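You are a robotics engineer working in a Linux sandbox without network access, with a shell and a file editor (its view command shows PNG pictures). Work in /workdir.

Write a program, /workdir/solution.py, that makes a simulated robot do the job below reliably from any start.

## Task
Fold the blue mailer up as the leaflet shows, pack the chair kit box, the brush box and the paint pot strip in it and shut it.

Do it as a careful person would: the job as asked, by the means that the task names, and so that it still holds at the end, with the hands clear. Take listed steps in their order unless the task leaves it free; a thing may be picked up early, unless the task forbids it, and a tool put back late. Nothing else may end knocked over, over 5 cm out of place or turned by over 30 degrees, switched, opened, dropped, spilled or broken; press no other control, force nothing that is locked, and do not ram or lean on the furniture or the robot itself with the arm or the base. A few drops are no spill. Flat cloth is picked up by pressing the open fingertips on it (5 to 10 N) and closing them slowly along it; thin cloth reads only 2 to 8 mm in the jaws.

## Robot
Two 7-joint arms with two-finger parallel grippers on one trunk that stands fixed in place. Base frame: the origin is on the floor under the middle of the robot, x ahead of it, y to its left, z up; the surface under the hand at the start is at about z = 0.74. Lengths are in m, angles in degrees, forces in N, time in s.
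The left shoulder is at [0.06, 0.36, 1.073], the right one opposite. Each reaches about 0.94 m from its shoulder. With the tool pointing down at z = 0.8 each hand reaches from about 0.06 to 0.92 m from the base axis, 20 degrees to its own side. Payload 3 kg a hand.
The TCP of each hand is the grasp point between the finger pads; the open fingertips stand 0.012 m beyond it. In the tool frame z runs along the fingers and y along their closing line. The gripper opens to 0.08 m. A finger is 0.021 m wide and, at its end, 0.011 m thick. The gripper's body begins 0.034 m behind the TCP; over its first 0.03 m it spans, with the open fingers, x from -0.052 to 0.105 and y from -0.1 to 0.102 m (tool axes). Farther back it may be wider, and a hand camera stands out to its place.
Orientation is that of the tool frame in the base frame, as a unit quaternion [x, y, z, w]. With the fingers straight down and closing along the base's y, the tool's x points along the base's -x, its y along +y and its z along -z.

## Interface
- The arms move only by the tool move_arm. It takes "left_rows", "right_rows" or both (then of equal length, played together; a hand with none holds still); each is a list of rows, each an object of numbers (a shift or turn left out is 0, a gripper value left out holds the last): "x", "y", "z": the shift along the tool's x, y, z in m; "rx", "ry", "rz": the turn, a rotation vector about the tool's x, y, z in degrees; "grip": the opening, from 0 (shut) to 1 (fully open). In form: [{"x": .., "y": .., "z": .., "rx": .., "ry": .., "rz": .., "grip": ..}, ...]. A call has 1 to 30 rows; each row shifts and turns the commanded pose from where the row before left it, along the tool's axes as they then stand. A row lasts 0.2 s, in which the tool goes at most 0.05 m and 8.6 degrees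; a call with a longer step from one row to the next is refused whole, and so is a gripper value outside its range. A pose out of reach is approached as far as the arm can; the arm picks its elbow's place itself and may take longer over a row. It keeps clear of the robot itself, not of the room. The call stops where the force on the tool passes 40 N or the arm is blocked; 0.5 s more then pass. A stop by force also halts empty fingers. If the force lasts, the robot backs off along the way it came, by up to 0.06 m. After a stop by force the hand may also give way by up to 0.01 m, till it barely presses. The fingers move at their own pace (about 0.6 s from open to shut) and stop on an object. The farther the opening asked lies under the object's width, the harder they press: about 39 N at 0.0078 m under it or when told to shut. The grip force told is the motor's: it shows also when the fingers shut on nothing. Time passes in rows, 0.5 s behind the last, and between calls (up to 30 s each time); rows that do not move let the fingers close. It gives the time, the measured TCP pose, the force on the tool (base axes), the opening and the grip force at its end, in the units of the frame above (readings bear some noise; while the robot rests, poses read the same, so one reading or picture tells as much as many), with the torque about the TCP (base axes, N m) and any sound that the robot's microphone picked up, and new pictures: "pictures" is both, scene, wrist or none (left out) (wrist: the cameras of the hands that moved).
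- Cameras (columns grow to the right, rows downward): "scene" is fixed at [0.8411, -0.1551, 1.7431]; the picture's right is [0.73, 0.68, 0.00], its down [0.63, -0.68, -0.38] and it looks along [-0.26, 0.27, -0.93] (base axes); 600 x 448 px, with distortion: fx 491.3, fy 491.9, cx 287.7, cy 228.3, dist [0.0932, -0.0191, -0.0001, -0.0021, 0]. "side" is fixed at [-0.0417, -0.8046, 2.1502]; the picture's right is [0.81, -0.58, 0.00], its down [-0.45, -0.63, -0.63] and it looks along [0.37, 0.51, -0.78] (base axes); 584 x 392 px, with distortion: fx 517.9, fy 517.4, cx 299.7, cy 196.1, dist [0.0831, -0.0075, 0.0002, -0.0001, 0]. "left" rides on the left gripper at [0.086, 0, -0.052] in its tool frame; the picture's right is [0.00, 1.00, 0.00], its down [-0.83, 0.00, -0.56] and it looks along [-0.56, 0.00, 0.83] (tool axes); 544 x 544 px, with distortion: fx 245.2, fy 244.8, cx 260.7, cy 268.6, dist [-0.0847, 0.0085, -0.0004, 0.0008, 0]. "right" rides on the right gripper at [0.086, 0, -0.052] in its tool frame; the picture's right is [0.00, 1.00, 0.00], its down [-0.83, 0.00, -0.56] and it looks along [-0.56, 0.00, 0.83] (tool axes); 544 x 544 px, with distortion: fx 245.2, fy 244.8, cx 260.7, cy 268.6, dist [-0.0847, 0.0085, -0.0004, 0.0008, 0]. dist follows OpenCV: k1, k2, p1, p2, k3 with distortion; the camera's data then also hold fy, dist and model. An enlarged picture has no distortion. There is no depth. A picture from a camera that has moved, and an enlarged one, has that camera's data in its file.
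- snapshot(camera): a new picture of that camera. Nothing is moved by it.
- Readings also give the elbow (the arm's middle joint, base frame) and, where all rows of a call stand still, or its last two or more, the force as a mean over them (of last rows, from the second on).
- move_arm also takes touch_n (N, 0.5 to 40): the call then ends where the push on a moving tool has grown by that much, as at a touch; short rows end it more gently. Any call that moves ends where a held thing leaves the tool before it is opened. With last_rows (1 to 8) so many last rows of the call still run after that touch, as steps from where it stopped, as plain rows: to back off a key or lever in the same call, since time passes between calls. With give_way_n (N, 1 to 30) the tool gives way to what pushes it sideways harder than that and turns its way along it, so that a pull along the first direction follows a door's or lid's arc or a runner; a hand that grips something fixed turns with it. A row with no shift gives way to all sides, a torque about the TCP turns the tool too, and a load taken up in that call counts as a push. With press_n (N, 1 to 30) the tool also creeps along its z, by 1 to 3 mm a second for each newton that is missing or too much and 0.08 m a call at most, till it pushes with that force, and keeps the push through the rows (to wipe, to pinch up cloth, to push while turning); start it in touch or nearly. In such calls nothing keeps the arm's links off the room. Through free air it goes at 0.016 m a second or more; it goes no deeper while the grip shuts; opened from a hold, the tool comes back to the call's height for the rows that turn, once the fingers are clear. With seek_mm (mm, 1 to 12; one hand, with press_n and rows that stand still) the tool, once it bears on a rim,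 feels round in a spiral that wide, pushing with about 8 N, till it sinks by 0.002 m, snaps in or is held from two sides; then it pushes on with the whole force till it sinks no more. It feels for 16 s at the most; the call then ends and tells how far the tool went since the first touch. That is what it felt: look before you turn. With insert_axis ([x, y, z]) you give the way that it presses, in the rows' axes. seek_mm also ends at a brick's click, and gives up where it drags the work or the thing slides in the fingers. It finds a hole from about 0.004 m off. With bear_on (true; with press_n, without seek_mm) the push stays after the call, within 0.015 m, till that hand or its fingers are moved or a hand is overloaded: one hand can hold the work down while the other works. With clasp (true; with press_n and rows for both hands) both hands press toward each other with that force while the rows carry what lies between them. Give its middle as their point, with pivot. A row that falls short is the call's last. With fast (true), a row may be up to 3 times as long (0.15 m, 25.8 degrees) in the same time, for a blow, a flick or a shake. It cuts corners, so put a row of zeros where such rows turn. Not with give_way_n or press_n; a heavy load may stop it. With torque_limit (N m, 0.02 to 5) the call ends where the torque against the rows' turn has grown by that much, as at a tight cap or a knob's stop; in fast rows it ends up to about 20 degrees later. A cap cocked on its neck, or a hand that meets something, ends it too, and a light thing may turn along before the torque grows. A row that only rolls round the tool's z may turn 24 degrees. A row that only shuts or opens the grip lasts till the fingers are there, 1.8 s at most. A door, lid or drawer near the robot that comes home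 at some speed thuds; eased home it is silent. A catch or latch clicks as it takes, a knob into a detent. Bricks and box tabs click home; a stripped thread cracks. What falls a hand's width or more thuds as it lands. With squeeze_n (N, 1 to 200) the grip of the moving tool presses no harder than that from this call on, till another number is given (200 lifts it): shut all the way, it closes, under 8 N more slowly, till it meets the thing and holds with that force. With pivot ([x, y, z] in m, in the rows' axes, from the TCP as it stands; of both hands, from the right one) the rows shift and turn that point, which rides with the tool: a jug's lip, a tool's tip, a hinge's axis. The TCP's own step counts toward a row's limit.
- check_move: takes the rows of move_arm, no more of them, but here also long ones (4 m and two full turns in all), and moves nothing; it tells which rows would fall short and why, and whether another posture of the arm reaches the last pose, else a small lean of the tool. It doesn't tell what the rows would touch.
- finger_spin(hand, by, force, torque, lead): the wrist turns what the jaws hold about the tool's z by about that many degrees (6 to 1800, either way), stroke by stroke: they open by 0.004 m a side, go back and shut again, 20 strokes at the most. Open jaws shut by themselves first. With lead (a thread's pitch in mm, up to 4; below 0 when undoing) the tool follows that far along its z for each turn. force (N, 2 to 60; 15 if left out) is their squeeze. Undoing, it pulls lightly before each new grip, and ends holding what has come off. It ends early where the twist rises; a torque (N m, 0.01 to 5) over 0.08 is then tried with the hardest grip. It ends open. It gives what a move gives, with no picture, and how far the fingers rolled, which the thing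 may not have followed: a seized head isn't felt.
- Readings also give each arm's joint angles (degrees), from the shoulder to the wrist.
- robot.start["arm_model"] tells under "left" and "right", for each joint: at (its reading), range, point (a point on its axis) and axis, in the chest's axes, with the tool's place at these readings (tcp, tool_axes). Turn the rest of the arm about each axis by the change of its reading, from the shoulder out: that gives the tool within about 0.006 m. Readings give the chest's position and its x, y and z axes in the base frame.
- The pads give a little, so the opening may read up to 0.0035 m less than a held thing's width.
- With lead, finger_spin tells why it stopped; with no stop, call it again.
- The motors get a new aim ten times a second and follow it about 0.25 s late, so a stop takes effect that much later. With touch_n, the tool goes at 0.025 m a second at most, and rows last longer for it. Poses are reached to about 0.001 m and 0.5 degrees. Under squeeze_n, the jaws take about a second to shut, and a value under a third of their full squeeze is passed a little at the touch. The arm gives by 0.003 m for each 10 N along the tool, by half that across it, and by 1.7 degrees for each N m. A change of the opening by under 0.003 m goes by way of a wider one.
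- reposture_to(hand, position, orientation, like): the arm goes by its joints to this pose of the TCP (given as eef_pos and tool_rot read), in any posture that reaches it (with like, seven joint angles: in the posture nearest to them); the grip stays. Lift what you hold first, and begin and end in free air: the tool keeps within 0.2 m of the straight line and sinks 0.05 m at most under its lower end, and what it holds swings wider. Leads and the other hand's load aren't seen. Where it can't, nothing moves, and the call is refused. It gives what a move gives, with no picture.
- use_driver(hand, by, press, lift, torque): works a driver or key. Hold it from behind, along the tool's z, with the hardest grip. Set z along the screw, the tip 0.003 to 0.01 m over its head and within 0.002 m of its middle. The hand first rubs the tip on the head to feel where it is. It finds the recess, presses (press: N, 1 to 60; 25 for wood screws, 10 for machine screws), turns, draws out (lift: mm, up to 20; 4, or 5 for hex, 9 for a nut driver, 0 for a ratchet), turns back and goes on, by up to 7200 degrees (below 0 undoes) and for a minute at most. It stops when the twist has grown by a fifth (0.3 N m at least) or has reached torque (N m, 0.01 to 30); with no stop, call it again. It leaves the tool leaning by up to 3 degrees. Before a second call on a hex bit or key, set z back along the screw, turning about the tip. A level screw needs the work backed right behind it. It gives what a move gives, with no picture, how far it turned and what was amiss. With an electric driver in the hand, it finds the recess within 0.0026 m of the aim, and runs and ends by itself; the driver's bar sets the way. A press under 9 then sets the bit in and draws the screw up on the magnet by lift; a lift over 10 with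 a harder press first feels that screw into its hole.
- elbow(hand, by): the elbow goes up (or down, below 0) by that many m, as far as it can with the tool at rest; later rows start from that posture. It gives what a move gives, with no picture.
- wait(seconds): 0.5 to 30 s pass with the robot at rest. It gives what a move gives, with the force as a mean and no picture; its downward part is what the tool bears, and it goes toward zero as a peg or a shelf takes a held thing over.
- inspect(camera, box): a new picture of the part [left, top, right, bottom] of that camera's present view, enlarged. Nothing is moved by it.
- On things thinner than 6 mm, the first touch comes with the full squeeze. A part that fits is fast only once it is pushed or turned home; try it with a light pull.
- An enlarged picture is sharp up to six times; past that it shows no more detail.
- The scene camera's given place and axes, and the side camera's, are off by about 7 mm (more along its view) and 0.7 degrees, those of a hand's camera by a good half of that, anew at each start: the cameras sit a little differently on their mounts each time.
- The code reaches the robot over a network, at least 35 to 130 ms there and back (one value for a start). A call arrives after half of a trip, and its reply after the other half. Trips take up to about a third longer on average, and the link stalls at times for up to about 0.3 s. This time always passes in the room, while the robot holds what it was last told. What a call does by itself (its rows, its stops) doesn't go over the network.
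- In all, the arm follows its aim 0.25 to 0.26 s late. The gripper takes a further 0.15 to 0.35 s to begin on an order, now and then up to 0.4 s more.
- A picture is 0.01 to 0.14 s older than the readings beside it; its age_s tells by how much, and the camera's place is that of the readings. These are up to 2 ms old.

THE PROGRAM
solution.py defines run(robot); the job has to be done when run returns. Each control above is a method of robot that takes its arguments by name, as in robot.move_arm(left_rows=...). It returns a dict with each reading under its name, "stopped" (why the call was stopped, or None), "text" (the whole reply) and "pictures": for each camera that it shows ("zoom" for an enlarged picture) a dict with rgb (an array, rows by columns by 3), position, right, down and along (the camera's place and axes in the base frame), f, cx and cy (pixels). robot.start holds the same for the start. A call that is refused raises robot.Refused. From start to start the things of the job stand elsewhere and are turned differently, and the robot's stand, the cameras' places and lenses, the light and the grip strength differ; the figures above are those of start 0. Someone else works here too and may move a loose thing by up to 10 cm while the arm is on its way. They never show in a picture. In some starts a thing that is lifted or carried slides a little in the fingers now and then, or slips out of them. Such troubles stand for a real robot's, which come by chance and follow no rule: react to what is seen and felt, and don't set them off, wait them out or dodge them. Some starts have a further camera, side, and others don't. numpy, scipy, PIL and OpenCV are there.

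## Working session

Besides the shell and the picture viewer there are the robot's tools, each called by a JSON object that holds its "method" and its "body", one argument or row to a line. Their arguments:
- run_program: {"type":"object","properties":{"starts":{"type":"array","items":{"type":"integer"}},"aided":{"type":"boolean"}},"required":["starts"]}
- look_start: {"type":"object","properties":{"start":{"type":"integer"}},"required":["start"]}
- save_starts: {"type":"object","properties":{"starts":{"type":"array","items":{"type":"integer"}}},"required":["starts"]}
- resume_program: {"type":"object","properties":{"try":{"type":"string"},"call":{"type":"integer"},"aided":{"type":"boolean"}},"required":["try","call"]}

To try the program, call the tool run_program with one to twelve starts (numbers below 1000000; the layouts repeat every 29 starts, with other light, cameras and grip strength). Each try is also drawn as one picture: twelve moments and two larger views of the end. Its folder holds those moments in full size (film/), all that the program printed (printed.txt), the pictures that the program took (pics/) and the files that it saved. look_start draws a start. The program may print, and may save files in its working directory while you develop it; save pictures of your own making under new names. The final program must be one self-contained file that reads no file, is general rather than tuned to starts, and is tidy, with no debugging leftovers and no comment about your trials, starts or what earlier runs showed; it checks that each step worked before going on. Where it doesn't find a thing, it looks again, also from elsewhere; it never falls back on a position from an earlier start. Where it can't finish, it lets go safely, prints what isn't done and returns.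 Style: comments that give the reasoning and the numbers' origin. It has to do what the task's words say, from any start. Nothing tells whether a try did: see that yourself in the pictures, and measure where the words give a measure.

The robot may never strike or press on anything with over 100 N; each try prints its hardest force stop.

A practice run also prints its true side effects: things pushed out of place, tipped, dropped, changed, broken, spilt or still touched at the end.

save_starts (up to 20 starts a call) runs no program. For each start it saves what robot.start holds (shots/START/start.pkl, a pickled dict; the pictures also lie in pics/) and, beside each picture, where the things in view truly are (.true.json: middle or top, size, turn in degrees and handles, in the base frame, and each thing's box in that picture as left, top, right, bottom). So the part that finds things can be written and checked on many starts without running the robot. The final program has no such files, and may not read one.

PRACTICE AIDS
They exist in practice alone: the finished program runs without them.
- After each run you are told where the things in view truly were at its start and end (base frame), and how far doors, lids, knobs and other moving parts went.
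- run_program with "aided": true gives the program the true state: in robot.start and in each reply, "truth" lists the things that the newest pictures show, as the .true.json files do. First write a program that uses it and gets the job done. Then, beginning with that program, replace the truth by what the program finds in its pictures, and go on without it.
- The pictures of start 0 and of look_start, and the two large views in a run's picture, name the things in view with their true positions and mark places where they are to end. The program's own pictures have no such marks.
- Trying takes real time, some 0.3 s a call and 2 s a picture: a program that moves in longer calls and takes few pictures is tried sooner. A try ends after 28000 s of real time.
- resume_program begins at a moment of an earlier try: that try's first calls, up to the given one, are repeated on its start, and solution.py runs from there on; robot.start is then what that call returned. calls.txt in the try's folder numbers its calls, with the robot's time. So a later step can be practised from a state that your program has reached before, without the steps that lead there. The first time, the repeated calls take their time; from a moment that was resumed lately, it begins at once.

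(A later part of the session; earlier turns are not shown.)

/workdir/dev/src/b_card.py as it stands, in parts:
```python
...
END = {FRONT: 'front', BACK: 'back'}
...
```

{"method": "run_program", "body": {
  "starts": [54,35,56,53],
  "aided": true
}}

```text
start 54: the program ran to its end; ended at 252 s after 128 calls; force stops 1, the hardest at 41 N; side effects: mailer flap is still touched; mailer right roll is still touched; picture: runs/065_start54/film.png
truly, at the start (base frame, m): blue mailer middle [0.596, 0.073, 0.741], turned -99.0 degrees; chair kit box middle [0.525, -0.408, 0.76], turned -6.0 degrees; blue mailer inside top [0.6, 0.073, 0.743], turned -99.0 degrees; brush box middle [0.534, -0.324, 0.76], turned -6.0 degrees; paint pot strip middle [0.542, -0.249, 0.76], turned -6.0 degrees; blue mailer front wall middle [0.512, 0.086, 0.741], turned to 0.0 degrees (shut 90.0, open 0.0); blue mailer right front ear middle [0.497, -0.021, 0.741], turned to -0.0 degrees (shut 90.0, open 0.0); blue mailer right outer wall middle [0.578, -0.047, 0.741], turned to -0.0 degrees (shut 90.0, open 0.0); packing board middle [0.534, -0.324, 0.746], turned -6.0 degrees; blue mailer right wall top middle [0.572, -0.084, 0.741], turned to -0.0 degrees (shut 90.0, open 0.0); blue mailer left front ear middle [0.529, 0.192, 0.741], turned to -0.0 degrees (shut 90.0, open 0.0); blue mailer right inner wall middle [0.567, -0.119, 0.741], turned to -0.0 degrees (shut 90.0, open 0.0); blue mailer back wall middle [0.68, 0.061, 0.741], turned to -0.0 degrees (shut 90.0, open 0.0); blue mailer right back ear middle [0.662, -0.045, 0.741], turned to 0.0 degrees (shut 90.0, open 0.0); blue mailer left outer wall middle [0.614, 0.194, 0.741], turned to -0.0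 degrees (shut 90.0, open 0.0); blue mailer left wall top middle [0.619, 0.231, 0.741], turned to -0.0 degrees (shut 90.0, open 0.0)
truly, at the end (base frame, m): blue mailer middle [0.526, 0.129, 0.744], turned -90.0 degrees; chair kit box middle [0.525, -0.408, 0.76], turned -6.0 degrees; blue mailer inside top [0.53, 0.129, 0.745], turned -90.0 degrees; brush box middle [0.534, -0.324, 0.76], turned -6.0 degrees; paint pot strip middle [0.542, -0.249, 0.76], turned -6.0 degrees; blue mailer right inner wall middle [0.525, 0.038, 0.815], turned to 13.6 degrees (shut 90.0, open 0.0); blue mailer right wall top middle [0.525, 0.006, 0.799], turned to 84.8 degrees (shut 90.0, open 0.0); blue mailer right outer wall middle [0.525, 0.022, 0.769], turned to 57.6 degrees (shut 90.0, open 0.0); blue mailer tuck flap middle [0.604, 0.124, 0.913], turned to 84.7 degrees (shut 90.0, open 0.0); blue mailer right front ear middle [0.491, 0.041, 0.777], turned to 84.3 degrees (shut 90.0, open 0.0); blue mailer right back ear middle [0.553, 0.042, 0.773], turned to 88.1 degrees (shut 90.0, open 0.0); blue mailer right lid wing middle [0.601, 0.024, 0.85], turned to -1.0 degrees (shut 90.0, open 0.0); blue mailer left lid wing middle [0.602, 0.227, 0.856], turned to -0.1 degrees (shut 90.0, open 0.0); blue mailer lid middle [0.602, 0.125, 0.853], turned to -33.9 degrees (shut 90.0, open 0.0); blue mailer back wall middle [0.576, 0.128, 0.778], turned to 91.9 degrees (shut 90.0, open 0.0); blue mailer front wall middle [0.469, 0.128, 0.777], turned to 81.2 degrees (shut 90.0, open 0.0)
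truly, parts that move: blue mailer front wall turns from 90 (shut) to 0 (open) degrees: 0 at the start, -13.9 to 147.3 on the way, 81.2 at the end; blue mailer right front ear turns from 90 (shut) to 0 (open) degrees: -0 at the start, -21.9 to 98.9 on the way, 84.3 at the end; blue mailer right outer wall turns from 90 (shut) to 0 (open) degrees: -0 at the start, -0 to 88.4 on the way, 57.6 at the end; blue mailer right wall top turns from 90 (shut) to 0 (open) degrees: -0 at the start, -0 to 100.8 on the way, 84.8 at the end; blue mailer left front ear turns from 90 (shut) to 0 (open) degrees: -0 at the start, -21.9 to 0.4 on the way, -7 at the end; blue mailer right inner wall turns from 90 (shut) to 0 (open) degrees: -0 at the start, -0 to 42.2 on the way, 13.6 at the end; blue mailer back wall turns from 90 (shut) to 0 (open) degrees: -0 at the start, -0 to 135.1 on the way, 91.9 at the end; blue mailer right back ear turns from 90 (shut) to 0 (open) degrees: 0 at the start, -0.8 to 88.4 on the way, 88.1 at the end

start 35: the program ran to its end; ended at 278 s after 138 calls; force stops 1, the hardest at 43 N; side effects: mailer flap is still touched; mailer right roll is still touched; picture: runs/065_start35/film.png
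truly, at the start (base frame, m): blue mailer middle [0.583, 0.299, 0.741], turned -120.0 degrees; chair kit box middle [0.639, -0.038, 0.76], turned 86.0 degrees; blue mailer inside top [0.587, 0.297, 0.743], turned -120.0 degrees; brush box middle [0.554, -0.032, 0.76], turned 86.0 degrees; paint pot strip middle [0.479, -0.026, 0.76], turned 86.0 degrees; blue mailer left front ear middle [0.566, 0.434, 0.741], turned to -0.0 degrees (shut 90.0, open 0.0); packing board middle [0.554, -0.032, 0.746], turned 86.0 degrees; blue mailer front wall middle [0.51, 0.342, 0.741], turned to 0.0 degrees (shut 90.0, open 0.0); blue mailer left outer wall middle [0.645, 0.404, 0.741], turned to -0.0 degrees (shut 90.0, open 0.0); blue mailer left wall top middle [0.664, 0.436, 0.741], turned to -0.0 degrees (shut 90.0, open 0.0); blue mailer left inner wall middle [0.682, 0.467, 0.741], turned to -0.0 degrees (shut 90.0, open 0.0); blue mailer right front ear middle [0.457, 0.248, 0.741], turned to -0.0 degrees (shut 90.0, open 0.0); blue mailer left back ear middle [0.71, 0.35, 0.741], turned to 0.0 degrees (shut 90.0, open 0.0); blue mailer back wall middle [0.657, 0.256, 0.741], turned to -0.0 degrees (shut 90.0, open 0.0); blue mailer right outer wall middle [0.522, 0.194, 0.741], turned to -0.0 degrees (shut 90.0, open 0.0); blue mailer right lid wing middle [0.677, 0.126, 0.741], turned to 0.0 degrees (shut 90.0, open 0.0)
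truly, at the end (base frame, m): blue mailer middle [0.487, 0.324, 0.744], turned -90.0 degrees; chair kit box middle [0.639, -0.038, 0.76], turned 86.0 degrees; blue mailer inside top [0.491, 0.324, 0.746], turned -90.0 degrees; brush box middle [0.554, -0.032, 0.76], turned 86.0 degrees; paint pot strip middle [0.479, -0.026, 0.76], turned 86.0 degrees; blue mailer right inner wall middle [0.487, 0.258, 0.812], turned to 12.4 degrees (shut 90.0, open 0.0); blue mailer right wall top middle [0.487, 0.222, 0.807], turned to 85.8 degrees (shut 90.0, open 0.0); blue mailer right outer wall middle [0.487, 0.227, 0.774], turned to 77.0 degrees (shut 90.0, open 0.0); blue mailer right front ear middle [0.454, 0.237, 0.776], turned to 86.6 degrees (shut 90.0, open 0.0); blue mailer tuck flap middle [0.564, 0.319, 0.914], turned to 84.0 degrees (shut 90.0, open 0.0); blue mailer right back ear middle [0.515, 0.238, 0.773], turned to 88.9 degrees (shut 90.0, open 0.0); blue mailer right lid wing middle [0.562, 0.22, 0.851], turned to 1.2 degrees (shut 90.0, open 0.0); blue mailer left lid wing middle [0.562, 0.423, 0.856], turned to -0.5 degrees (shut 90.0, open 0.0); blue mailer lid middle [0.562, 0.321, 0.854], turned to -33.3 degrees (shut 90.0, open 0.0); blue mailer front wall middle [0.431, 0.323, 0.777], turned to 81.9 degrees (shut 90.0, open 0.0); blue mailer back wall middle [0.537, 0.323, 0.778], turned to 92.0 degrees (shut 90.0, open 0.0)
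truly, parts that move: blue mailer left front ear turns from 90 (shut) to 0 (open) degrees: -0 at the start, -23.7 to 1 on the way, -8 at the end; blue mailer front wall turns from 90 (shut) to 0 (open) degrees: 0 at the start, -13.8 to 148 on the way, 81.9 at the end; blue mailer left outer wall turns from 90 (shut) to 0 (open) degrees: -0 at the start, -0.2 to 0.9 on the way, 0.2 at the end; blue mailer left wall top turns from 90 (shut) to 0 (open) degrees: -0 at the start, -0 to 1.3 on the way, 1.1 at the end; blue mailer left inner wall turns from 90 (shut) to 0 (open) degrees: -0 at the start, -0 to -0 on the way, 0 at the end; blue mailer right front ear turns from 90 (shut) to 0 (open) degrees: -0 at the start, -23.7 to 90.1 on the way, 86.6 at the end; blue mailer left back ear turns from 90 (shut) to 0 (open) degrees: 0 at the start, -0.1 to 0.2 on the way, -0.1 at the end; blue mailer back wall turns from 90 (shut) to 0 (open) degrees: -0 at the start, -0 to 134.3 on the way, 92 at the end

start 56: the program ran to its end; ended at 53 s after 32 calls; force stops 1, the hardest at 40 N; side effects: mailer right inner is still touched; picture: runs/065_start56/film.png
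truly, at the start (base frame, m): blue mailer middle [0.776, 0.199, 0.741], turned 72.0 degrees; chair kit box middle [0.7, -0.176, 0.76], turned -119.0 degrees; blue mailer inside top [0.772, 0.2, 0.743], turned 72.0 degrees; brush box middle [0.774, -0.217, 0.76], turned -119.0 degrees; paint pot strip middle [0.84, -0.253, 0.76], turned -119.0 degrees; blue mailer left lid wing middle [0.584, 0.155, 0.741], turned to 0.0 degrees (shut 90.0, open 0.0); blue mailer lid middle [0.616, 0.252, 0.741], turned to -0.0 degrees (shut 90.0, open 0.0); blue mailer tuck flap middle [0.54, 0.277, 0.741], turned to -0.0 degrees (shut 90.0, open 0.0); blue mailer left back ear middle [0.663, 0.123, 0.741], turned to 0.0 degrees (shut 90.0, open 0.0); blue mailer back wall middle [0.695, 0.225, 0.741], turned to -0.0 degrees (shut 90.0, open 0.0); packing board middle [0.774, -0.217, 0.746], turned -119.0 degrees; blue mailer right lid wing middle [0.648, 0.348, 0.741], turned to 0.0 degrees (shut 90.0, open 0.0); blue mailer right back ear middle [0.73, 0.327, 0.741], turned to 0.0 degrees (shut 90.0, open 0.0); blue mailer left outer wall middle [0.737, 0.083, 0.741], turned to -0.0 degrees (shut 90.0, open 0.0); blue mailer left wall top middle [0.726, 0.048, 0.741], turned to -0.0 degrees (shut 90.0, open 0.0); blue mailer left inner wall middle [0.715, 0.014, 0.741], turned to -0.0 degrees (shut 90.0, open 0.0)
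truly, at the end (base frame, m): blue mailer middle [0.699, 0.194, 0.742], turned 125.0 degrees; chair kit box middle [0.7, -0.176, 0.76], turned -119.0 degrees; blue mailer inside top [0.696, 0.192, 0.743], turned 125.0 degrees; brush box middle [0.774, -0.217, 0.76], turned -119.0 degrees; paint pot strip middle [0.84, -0.253, 0.76], turned -119.0 degrees; blue mailer right wall top middle [0.607, 0.324, 0.742], turned to 0.0 degrees (shut 90.0, open 0.0); blue mailer right inner wall middle [0.586, 0.353, 0.742], turned to 0.0 degrees (shut 90.0, open 0.0); blue mailer right outer wall middle [0.628, 0.294, 0.742], turned to -0.0 degrees (shut 90.0, open 0.0); blue mailer left lid wing middle [0.621, 0.014, 0.742], turned to 0.0 degrees (shut 90.0, open 0.0); blue mailer right front ear middle [0.704, 0.331, 0.742], turned to 0.1 degrees (shut 90.0, open 0.0); blue mailer right back ear middle [0.568, 0.234, 0.742], turned to 0.1 degrees (shut 90.0, open 0.0); blue mailer left back ear middle [0.693, 0.058, 0.742], turned to 0.1 degrees (shut 90.0, open 0.0); blue mailer lid middle [0.562, 0.097, 0.742], turned to 0.0 degrees (shut 90.0, open 0.0); blue mailer left wall top middle [0.791, 0.065, 0.742], turned to -0.0 degrees (shut 90.0, open 0.0); blue mailer left inner wall middle [0.812, 0.036, 0.742], turned to 0.0 degrees (shut 90.0, open 0.0); blue mailer front wall middle [0.768, 0.244, 0.742], turned to 0.1 degrees (shut 90.0, open 0.0)
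truly, parts that move: blue mailer left lid wing turns from 90 (shut) to 0 (open) degrees: 0 at the start, 0 to 0 on the way, 0 at the end; blue mailer lid turns from 90 (shut) to 0 (open) degrees: -0 at the start, -0 to -0 on the way, 0 at the end; blue mailer tuck flap turns from 90 (shut) to 0 (open) degrees: -0 at the start, -0 to -0 on the way, -0 at the end; blue mailer left back ear turns from 90 (shut) to 0 (open) degrees: 0 at the start, 0 to 0.1 on the way, 0.1 at the end; blue mailer back wall turns from 90 (shut) to 0 (open) degrees: -0 at the start, -0 to -0 on the way, -0 at the end; blue mailer right lid wing turns from 90 (shut) to 0 (open) degrees: 0 at the start, 0 to 0.1 on the way, 0.1 at the end; blue mailer right back ear turns from 90 (shut) to 0 (open) degrees: 0 at the start, 0 to 0.1 on the way, 0.1 at the end; blue mailer left outer wall turns from 90 (shut) to 0 (open) degrees: -0 at the start, -0 to -0 on the way, 0 at the end

start 53: the program ran to its end; ended at 293 s after 148 calls; force stops 1, the hardest at 40 N; side effects: mailer flap is still touched; mailer left dust is still touched; mailer right roll is still touched; picture: runs/065_start53/film.png
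truly, at the start (base frame, m): blue mailer middle [0.649, 0.098, 0.741], turned 44.0 degrees; chair kit box middle [0.598, -0.403, 0.76], turned -9.0 degrees; blue mailer inside top [0.647, 0.1, 0.743], turned 44.0 degrees; brush box middle [0.611, -0.319, 0.76], turned -9.0 degrees; paint pot strip middle [0.623, -0.245, 0.76], turned -9.0 degrees; blue mailer left back ear middle [0.514, 0.083, 0.741], turned to 0.0 degrees (shut 90.0, open 0.0); blue mailer back wall middle [0.59, 0.159, 0.741], turned to -0.0 degrees (shut 90.0, open 0.0); blue mailer left outer wall middle [0.561, 0.013, 0.741], turned to -0.0 degrees (shut 90.0, open 0.0); blue mailer left lid wing middle [0.46, 0.148, 0.741], turned to 0.0 degrees (shut 90.0, open 0.0); blue mailer left wall top middle [0.535, -0.012, 0.741], turned to -0.0 degrees (shut 90.0, open 0.0); blue mailer lid middle [0.533, 0.219, 0.741], turned to -0.0 degrees (shut 90.0, open 0.0); blue mailer left inner wall middle [0.509, -0.037, 0.741], turned to -0.0 degrees (shut 90.0, open 0.0); blue mailer left front ear middle [0.63, -0.037, 0.741], turned to -0.0 degrees (shut 90.0, open 0.0); blue mailer front wall middle [0.708, 0.037, 0.741], turned to 0.0 degrees (shut 90.0, open 0.0); packing board middle [0.611, -0.319, 0.746], turned -9.0 degrees; blue mailer right back ear middle [0.669, 0.232, 0.741], turned to 0.0 degrees (shut 90.0, open 0.0)
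truly, at the end (base frame, m): blue mailer middle [0.484, 0.12, 0.744], turned -90.0 degrees; chair kit box middle [0.598, -0.403, 0.76], turned -9.0 degrees; blue mailer inside top [0.488, 0.12, 0.746], turned -90.0 degrees; brush box middle [0.611, -0.319, 0.76], turned -9.0 degrees; paint pot strip middle [0.623, -0.245, 0.76], turned -9.0 degrees; blue mailer right inner wall middle [0.485, 0.024, 0.813], turned to 12.7 degrees (shut 90.0, open 0.0); blue mailer right wall top middle [0.485, -0.008, 0.796], turned to 89.1 degrees (shut 90.0, open 0.0); blue mailer right outer wall middle [0.485, 0.01, 0.768], turned to 53.0 degrees (shut 90.0, open 0.0); blue mailer tuck flap middle [0.563, 0.114, 0.914], turned to 84.3 degrees (shut 90.0, open 0.0); blue mailer right front ear middle [0.451, 0.032, 0.777], turned to 85.6 degrees (shut 90.0, open 0.0); blue mailer right back ear middle [0.513, 0.033, 0.773], turned to 87.4 degrees (shut 90.0, open 0.0); blue mailer right lid wing middle [0.561, 0.015, 0.85], turned to -0.7 degrees (shut 90.0, open 0.0); blue mailer left lid wing middle [0.561, 0.218, 0.857], turned to -0.3 degrees (shut 90.0, open 0.0); blue mailer lid middle [0.561, 0.116, 0.854], turned to -33.0 degrees (shut 90.0, open 0.0); blue mailer back wall middle [0.535, 0.119, 0.778], turned to 91.3 degrees (shut 90.0, open 0.0); blue mailer front wall middle [0.428, 0.119, 0.777], turned to 81.3 degrees (shut 90.0, open 0.0)
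truly, parts that move: blue mailer left back ear turns from 90 (shut) to 0 (open) degrees: 0 at the start, -0.7 to 0.1 on the way, -0.6 at the end; blue mailer back wall turns from 90 (shut) to 0 (open) degrees: -0 at the start, -0 to 135.1 on the way, 91.3 at the end; blue mailer left outer wall turns from 90 (shut) to 0 (open) degrees: -0 at the start, -0.1 to 0.7 on the way, 0.1 at the end; blue mailer left lid wing turns from 90 (shut) to 0 (open) degrees: 0 at the start, -0.3 to 0.8 on the way, -0.3 at the end; blue mailer left wall top turns from 90 (shut) to 0 (open) degrees: -0 at the start, -0 to 1.3 on the way, 1.1 at the end; blue mailer lid turns from 90 (shut) to 0 (open) degrees: -0 at the start, -96.8 to 0.3 on the way, -33 at the end; blue mailer left inner wall turns from 90 (shut) to 0 (open) degrees: -0 at the start, -0 to -0 on the way, -0 at the end; blue mailer left front ear turns from 90 (shut) to 0 (open) degrees: -0 at the start, -22.1 to -0 on the way, -7.2 at the end
```

```bash
cd /workdir; cat > dev/sm <<'E'
#!/bin/bash
# summary of the runs with this number prefix
for d in /workdir/runs/$1_*; do echo "== $(basename $d)"; grep -E "!!|FAIL|END|${2:-NOTHING}" $d/log.txt | sed -E 's/ [A-Z]+=-?[01]( |$)/ /g; s/ \(the readings are.*one//; s/approached as far as the arm can//' | cut -c1-${3:-230}; done
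E
chmod +x dev/sm; dev/sm 065 "LOOK (1[2-9]|[2-9][0-9]) fit_box"
```

```text
== 065_start35
  !! stopped in row 17 (right hand): the force on the tool passed its limit at 43 N
FAIL Trouble('stopped in row 17 (right hand): the force on the tool passed its limit at 43 N') [('work', 1453), ('lock_first_side', 1294), ('roll_side', 1262), ('go', 221), ('together', 213)]
END BW=92 FW=82 L=-33 RBE=89 RFE=87 RIW=12 ROW=77 RWT=86 TF=84 | 487 324 -90.0 tilt 2
== 065_start53
  !! left hand out of reach, : row 1
  !! left hand out of reach, : row 1
LOOK 12 fit_box: LFE=-7 RBE=79 RFE=84 RIW=17 ROW=43 RWT=34 | 492 106 -90.0
LOOK 13 fit_box: BW=89 FW=82 LFE=-7 L=-28 RBE=84 RIW=16 TF=81 | 484 106 -90.0
  !! stopped in row 30 (right hand): the force on the tool passed its limit at 40 N
FAIL Trouble('stopped in row 30 (right hand): the force on the tool passed its limit at 40 N') [('work', 1453), ('lock_first_side', 1294), ('roll_side', 1262), ('go', 221), ('together', 213)]
END BW=91 FW=81 L=-33 RBE=87 RFE=86 RIW=13 ROW=53 RWT=89 TF=84 | 484 120 -90.0 tilt 2
== 065_start54
  !! left hand out of reach, : row 1
  !! left hand out of reach, : row 1
  !! stopped in row 2 (right hand): the force on the tool passed its limit at 41 N
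FAIL Trouble('stopped in row 2 (right hand): the force on the tool passed its limit at 41 N') [('work', 1453), ('lock_first_side', 1294), ('roll_side', 1262), ('go', 221), ('together', 213)]
END BW=92 FW=81 L=-34 RBE=88 RFE=84 RIW=14 ROW=58 RWT=85 TF=85 | 526 129 -90.0 tilt 2
== 065_start56
  !! right hand out of reach, : row 1
  !! stopped in row 24 (right hand): the force on the tool passed its limit at 40 N
FAIL Trouble('stopped in row 24 (right hand): the force on the tool passed its limit at 40 N') [('work', 1442), ('bring_blank', 1001), ('carry', 985), ('together', 213)]
END  | 699 194 125.0
```

```bash
cd /workdir; grep -n -E "^ROLL|def straddle" -A3 dev/ch.py | cut -c1-260; grep -n "roll(b" dev/ch.py | cut -c1-260; tail -9 runs/065_start54/log.txt | cut -c1-150; grep -n -B3 -A8 "down 5" runs/054_start25/log.txt runs/054_start25/printed.txt 2>/dev/null | cut -c1-220 | head -40; tail -6 runs/065_start56/log.txt | cut -c1-170
```

```text
70:ROLL=np.array([(200,85,40,56),(165,55,42,56),(135,32,45,56),(113,44,45,54),(100,50,45,54),(90,52,45,54),(90,52,35,50),(90,50,25,44),(90,45,15,38),(90.5,36,4,36),(91,29,0,33)],float)
71:def straddle(M,h,x,z,t,g,y=-3): return face(M,h,x,y,z,work(M,h,t),-g/2)+(g/80,)
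72-def side_pin(b,M,h,y=-22,N=22,x=85.5):
73-    R=lean(M,90-90*SIDE[h],82); at=lambda x,z: tip(M.P(SIDE[h]*x,y,z),R,np.array([-0.0105,0,0.012]))
74-    b.go(h,at(x+70,120)+(0,),at(x,95)); b.go(h,at(x,74),step=0.01)
234:        M=where(); roll(b,M,L,st); swing(b,M,R,(97,-35,80),(86,-42,45)); drop_tuck(b,M,R); st('left done')
236:    if k==5: roll(b,M,R,st)
245:def roll(b,M,h,st,y=-4):
#122 take_tuck L[-61.6,226.9,95.8] F[0,0,1] g2.1 q[1,66,-4,72,92,94,73]
#123 swing L[-59.9,51.9,184.5] F[0,0,1] g2.1 q[3,31,-6,121,89,94,-24]
#124 lock_first_side R[140.7,-21.3,295.4] F[1,0,0] g79.8 q[11,-1,24,130,14,36,-38]
LOOK 11 fit_box: BW=91 FW=82 LFE=-7 L=-32 RBE=87 RIW=18 TF=82 | 525 116 -90.0
#126 roll_side R[94.7,-1.4,89.5] F[22,-9,30] g53.4 q[10,32,27,122,78,22,-40]
#127 roll_side R[95.3,-1.2,90.7] F[2,-1,4] g53.8 q[11,31,27,122,76,22,-39]
  !! stopped in row 2 (right hand): the force on the tool passed its limit at 41 N (the readings are from after the stop); the commanded pose is now t
FAIL Trouble('stopped in row 2 (right hand): the force on the tool passed its limit at 41 N (the readings are from after the stop); the commanded pose
END BW=92 FW=81 L=-34 RBE=88 RFE=84 RIW=14 ROW=58 RWT=85 TF=85 | 526 129 -90.0 tilt 2
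runs/054_start25/log.txt-12-   [32] upright: FW=91 LBE=90 LFE=90 LIW=93 LOW=90 LWT=86 RBE=90 RFE=90 RIW=11 ROW=90 RWT=10 | [0.545, 0.119, 0.742] yaw -90.0 tilt 0
runs/054_start25/log.txt-13-   [34] over: FW=91 LBE=90 LFE=90 LIW=93 LOW=90 LWT=86 RBE=90 RFE=90 RIW=15 ROW=90 RWT=88 | [0.545, 0.12, 0.741] yaw -89.0 tilt 0
runs/054_start25/log.txt-14-   [36] raised: BW=83 FW=91 LBE=90 LFE=90 LIW=93 LLW=1 LOW=90 LWT=86 RFE=89 RIW=2 RWT=43 | [0.545, 0.12, 0.742] yaw -90.0 tilt 0
runs/054_start25/log.txt:15:   [40] down 5: FW=90 LBE=90 LFE=90 LIW=93 LOW=90 LWT=86 RBE=89 RFE=89 RIW=5 ROW=89 RWT=59 | [0.545, 0.12, 0.741] yaw -90.0 tilt 0
runs/054_start25/log.txt-16-   [42] down 10: FW=90 LBE=89 LFE=90 LIW=93 LOW=90 LWT=86 RBE=90 RFE=90 RIW=62 ROW=90 RWT=89 | [0.545, 0.119, 0.741] yaw -90.0 tilt 0
runs/054_start25/log.txt-17-#44  r p=[74.8 -3.7 35.2] err=[-0.7 -0.2  0.3] F=[ 1.2 -2.5 14.3] T=0.09 gap=33.3 q=[27, 41, 13, 107, -16, 33, 50]
runs/054_start25/log.txt-18-   [45] 15: FW=90 LBE=89 LFE=90 LIW=93 LOW=90 LWT=86 RBE=91 RFE=90 RIW=65 ROW=90 RWT=89 | [0.545, 0.119, 0.741] yaw -90.0 tilt 0
runs/054_start25/log.txt-19-#46  r p=[77.5 -5.4 36.7] err=[ 0.8 -1.4 -2.5] F=[0.6 1.1 0. ] T=0.07 gap=27.3 q=[27, 40, 13, 108, -15, 34, 50]
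runs/054_start25/log.txt-20-   [47] 27: FW=90 LBE=89 LFE=89 LIW=93 LOW=90 LWT=86 RBE=89 RFE=89 RIW=69 ROW=89 RWT=90 | [0.545, 0.119, 0.742] yaw -90.0 tilt 0
runs/054_start25/log.txt-21-   stopped in row 3 (right hand): the held thing left the tool; the commanded pose is now the measured one
runs/054_start25/log.txt-22-#49  r p=[79.2 -4.3 38.5] err=[-0.5 -0.3 -0.7] F=[ 1.5  0.2 -0.6] T=0.11 gap=21.6 q=[27, 40, 13, 108, -15, 34, 50]
runs/054_start25/log.txt-23-   [50] 21: FW=90 LBE=89 LFE=90 LIW=93 LOW=90 LWT=86 RBE=90 RFE=90 RIW=82 ROW=90 RWT=82 | [0.546, 0.119, 0.742] yaw -90.0 tilt 0
#29 both L[155.1,-75.4,18.1] F[0,-1,0] g0.0 q[0,56,-2,80,2,44,13] R[-94.9,240.7,16.1] F[0,0,0] g0.2 q[26,44,14,106,-18,32,37]
#30 both L[143.6,-65.1,14.0] F[0,0,1] g0.0 q[2,55,-2,83,2,43,14] R[-85.0,230.1,13.5] F[0,0,-1] g0.2 q[27,46,14,102,-18,34,37]
#31 carry L[158.6,97.8,14.9] F[0,-1,1] g0.0 q[14,35,-10,124,14,22,52] R[-210.5,155.0,12.5] F[0,0,1] g13.4 q[8,52,22,94,-27,40,-14]
  !! stopped in row 24 (right hand): the force on the tool passed its limit at 40 N (the readings are from after the stop); the commanded pose is now the measured one
FAIL Trouble('stopped in row 24 (right hand): the force on the tool passed its limit at 40 N (the readings are from after the stop); the commanded pose is now the measure
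END  | 699 194 125.0
```

```bash
cd /workdir; ls; wc -l dev/src/*; ls runs | tail -30
```

```text
__pycache__
dev
pics
runs
shots
solution.py
start0
tmp
  247 dev/src/a_base.py
   73 dev/src/b_card.py
  195 dev/src/c_eyes.py
   26 dev/src/c_truth.py
  181 dev/src/c_vision.py
  134 dev/src/d_plan.py
  621 dev/src/e_job.py
   10 dev/src/m.py
    2 dev/src/m_survey.py
   76 dev/src/z_dev.py
 1565 total
058_start24
058_start27
058_start6
058_start8
058_start9
059_start25
059_start27
059_start6
060_start20
060_start25
060_start27
060_start6
060_start8
061_start25
062_start25
063_start35
063_start37
063_start40
063_start53
063_start54
063_start56
064_start35
064_start37
064_start40
064_start54
064_start56
065_start35
065_start53
065_start54
065_start56
```

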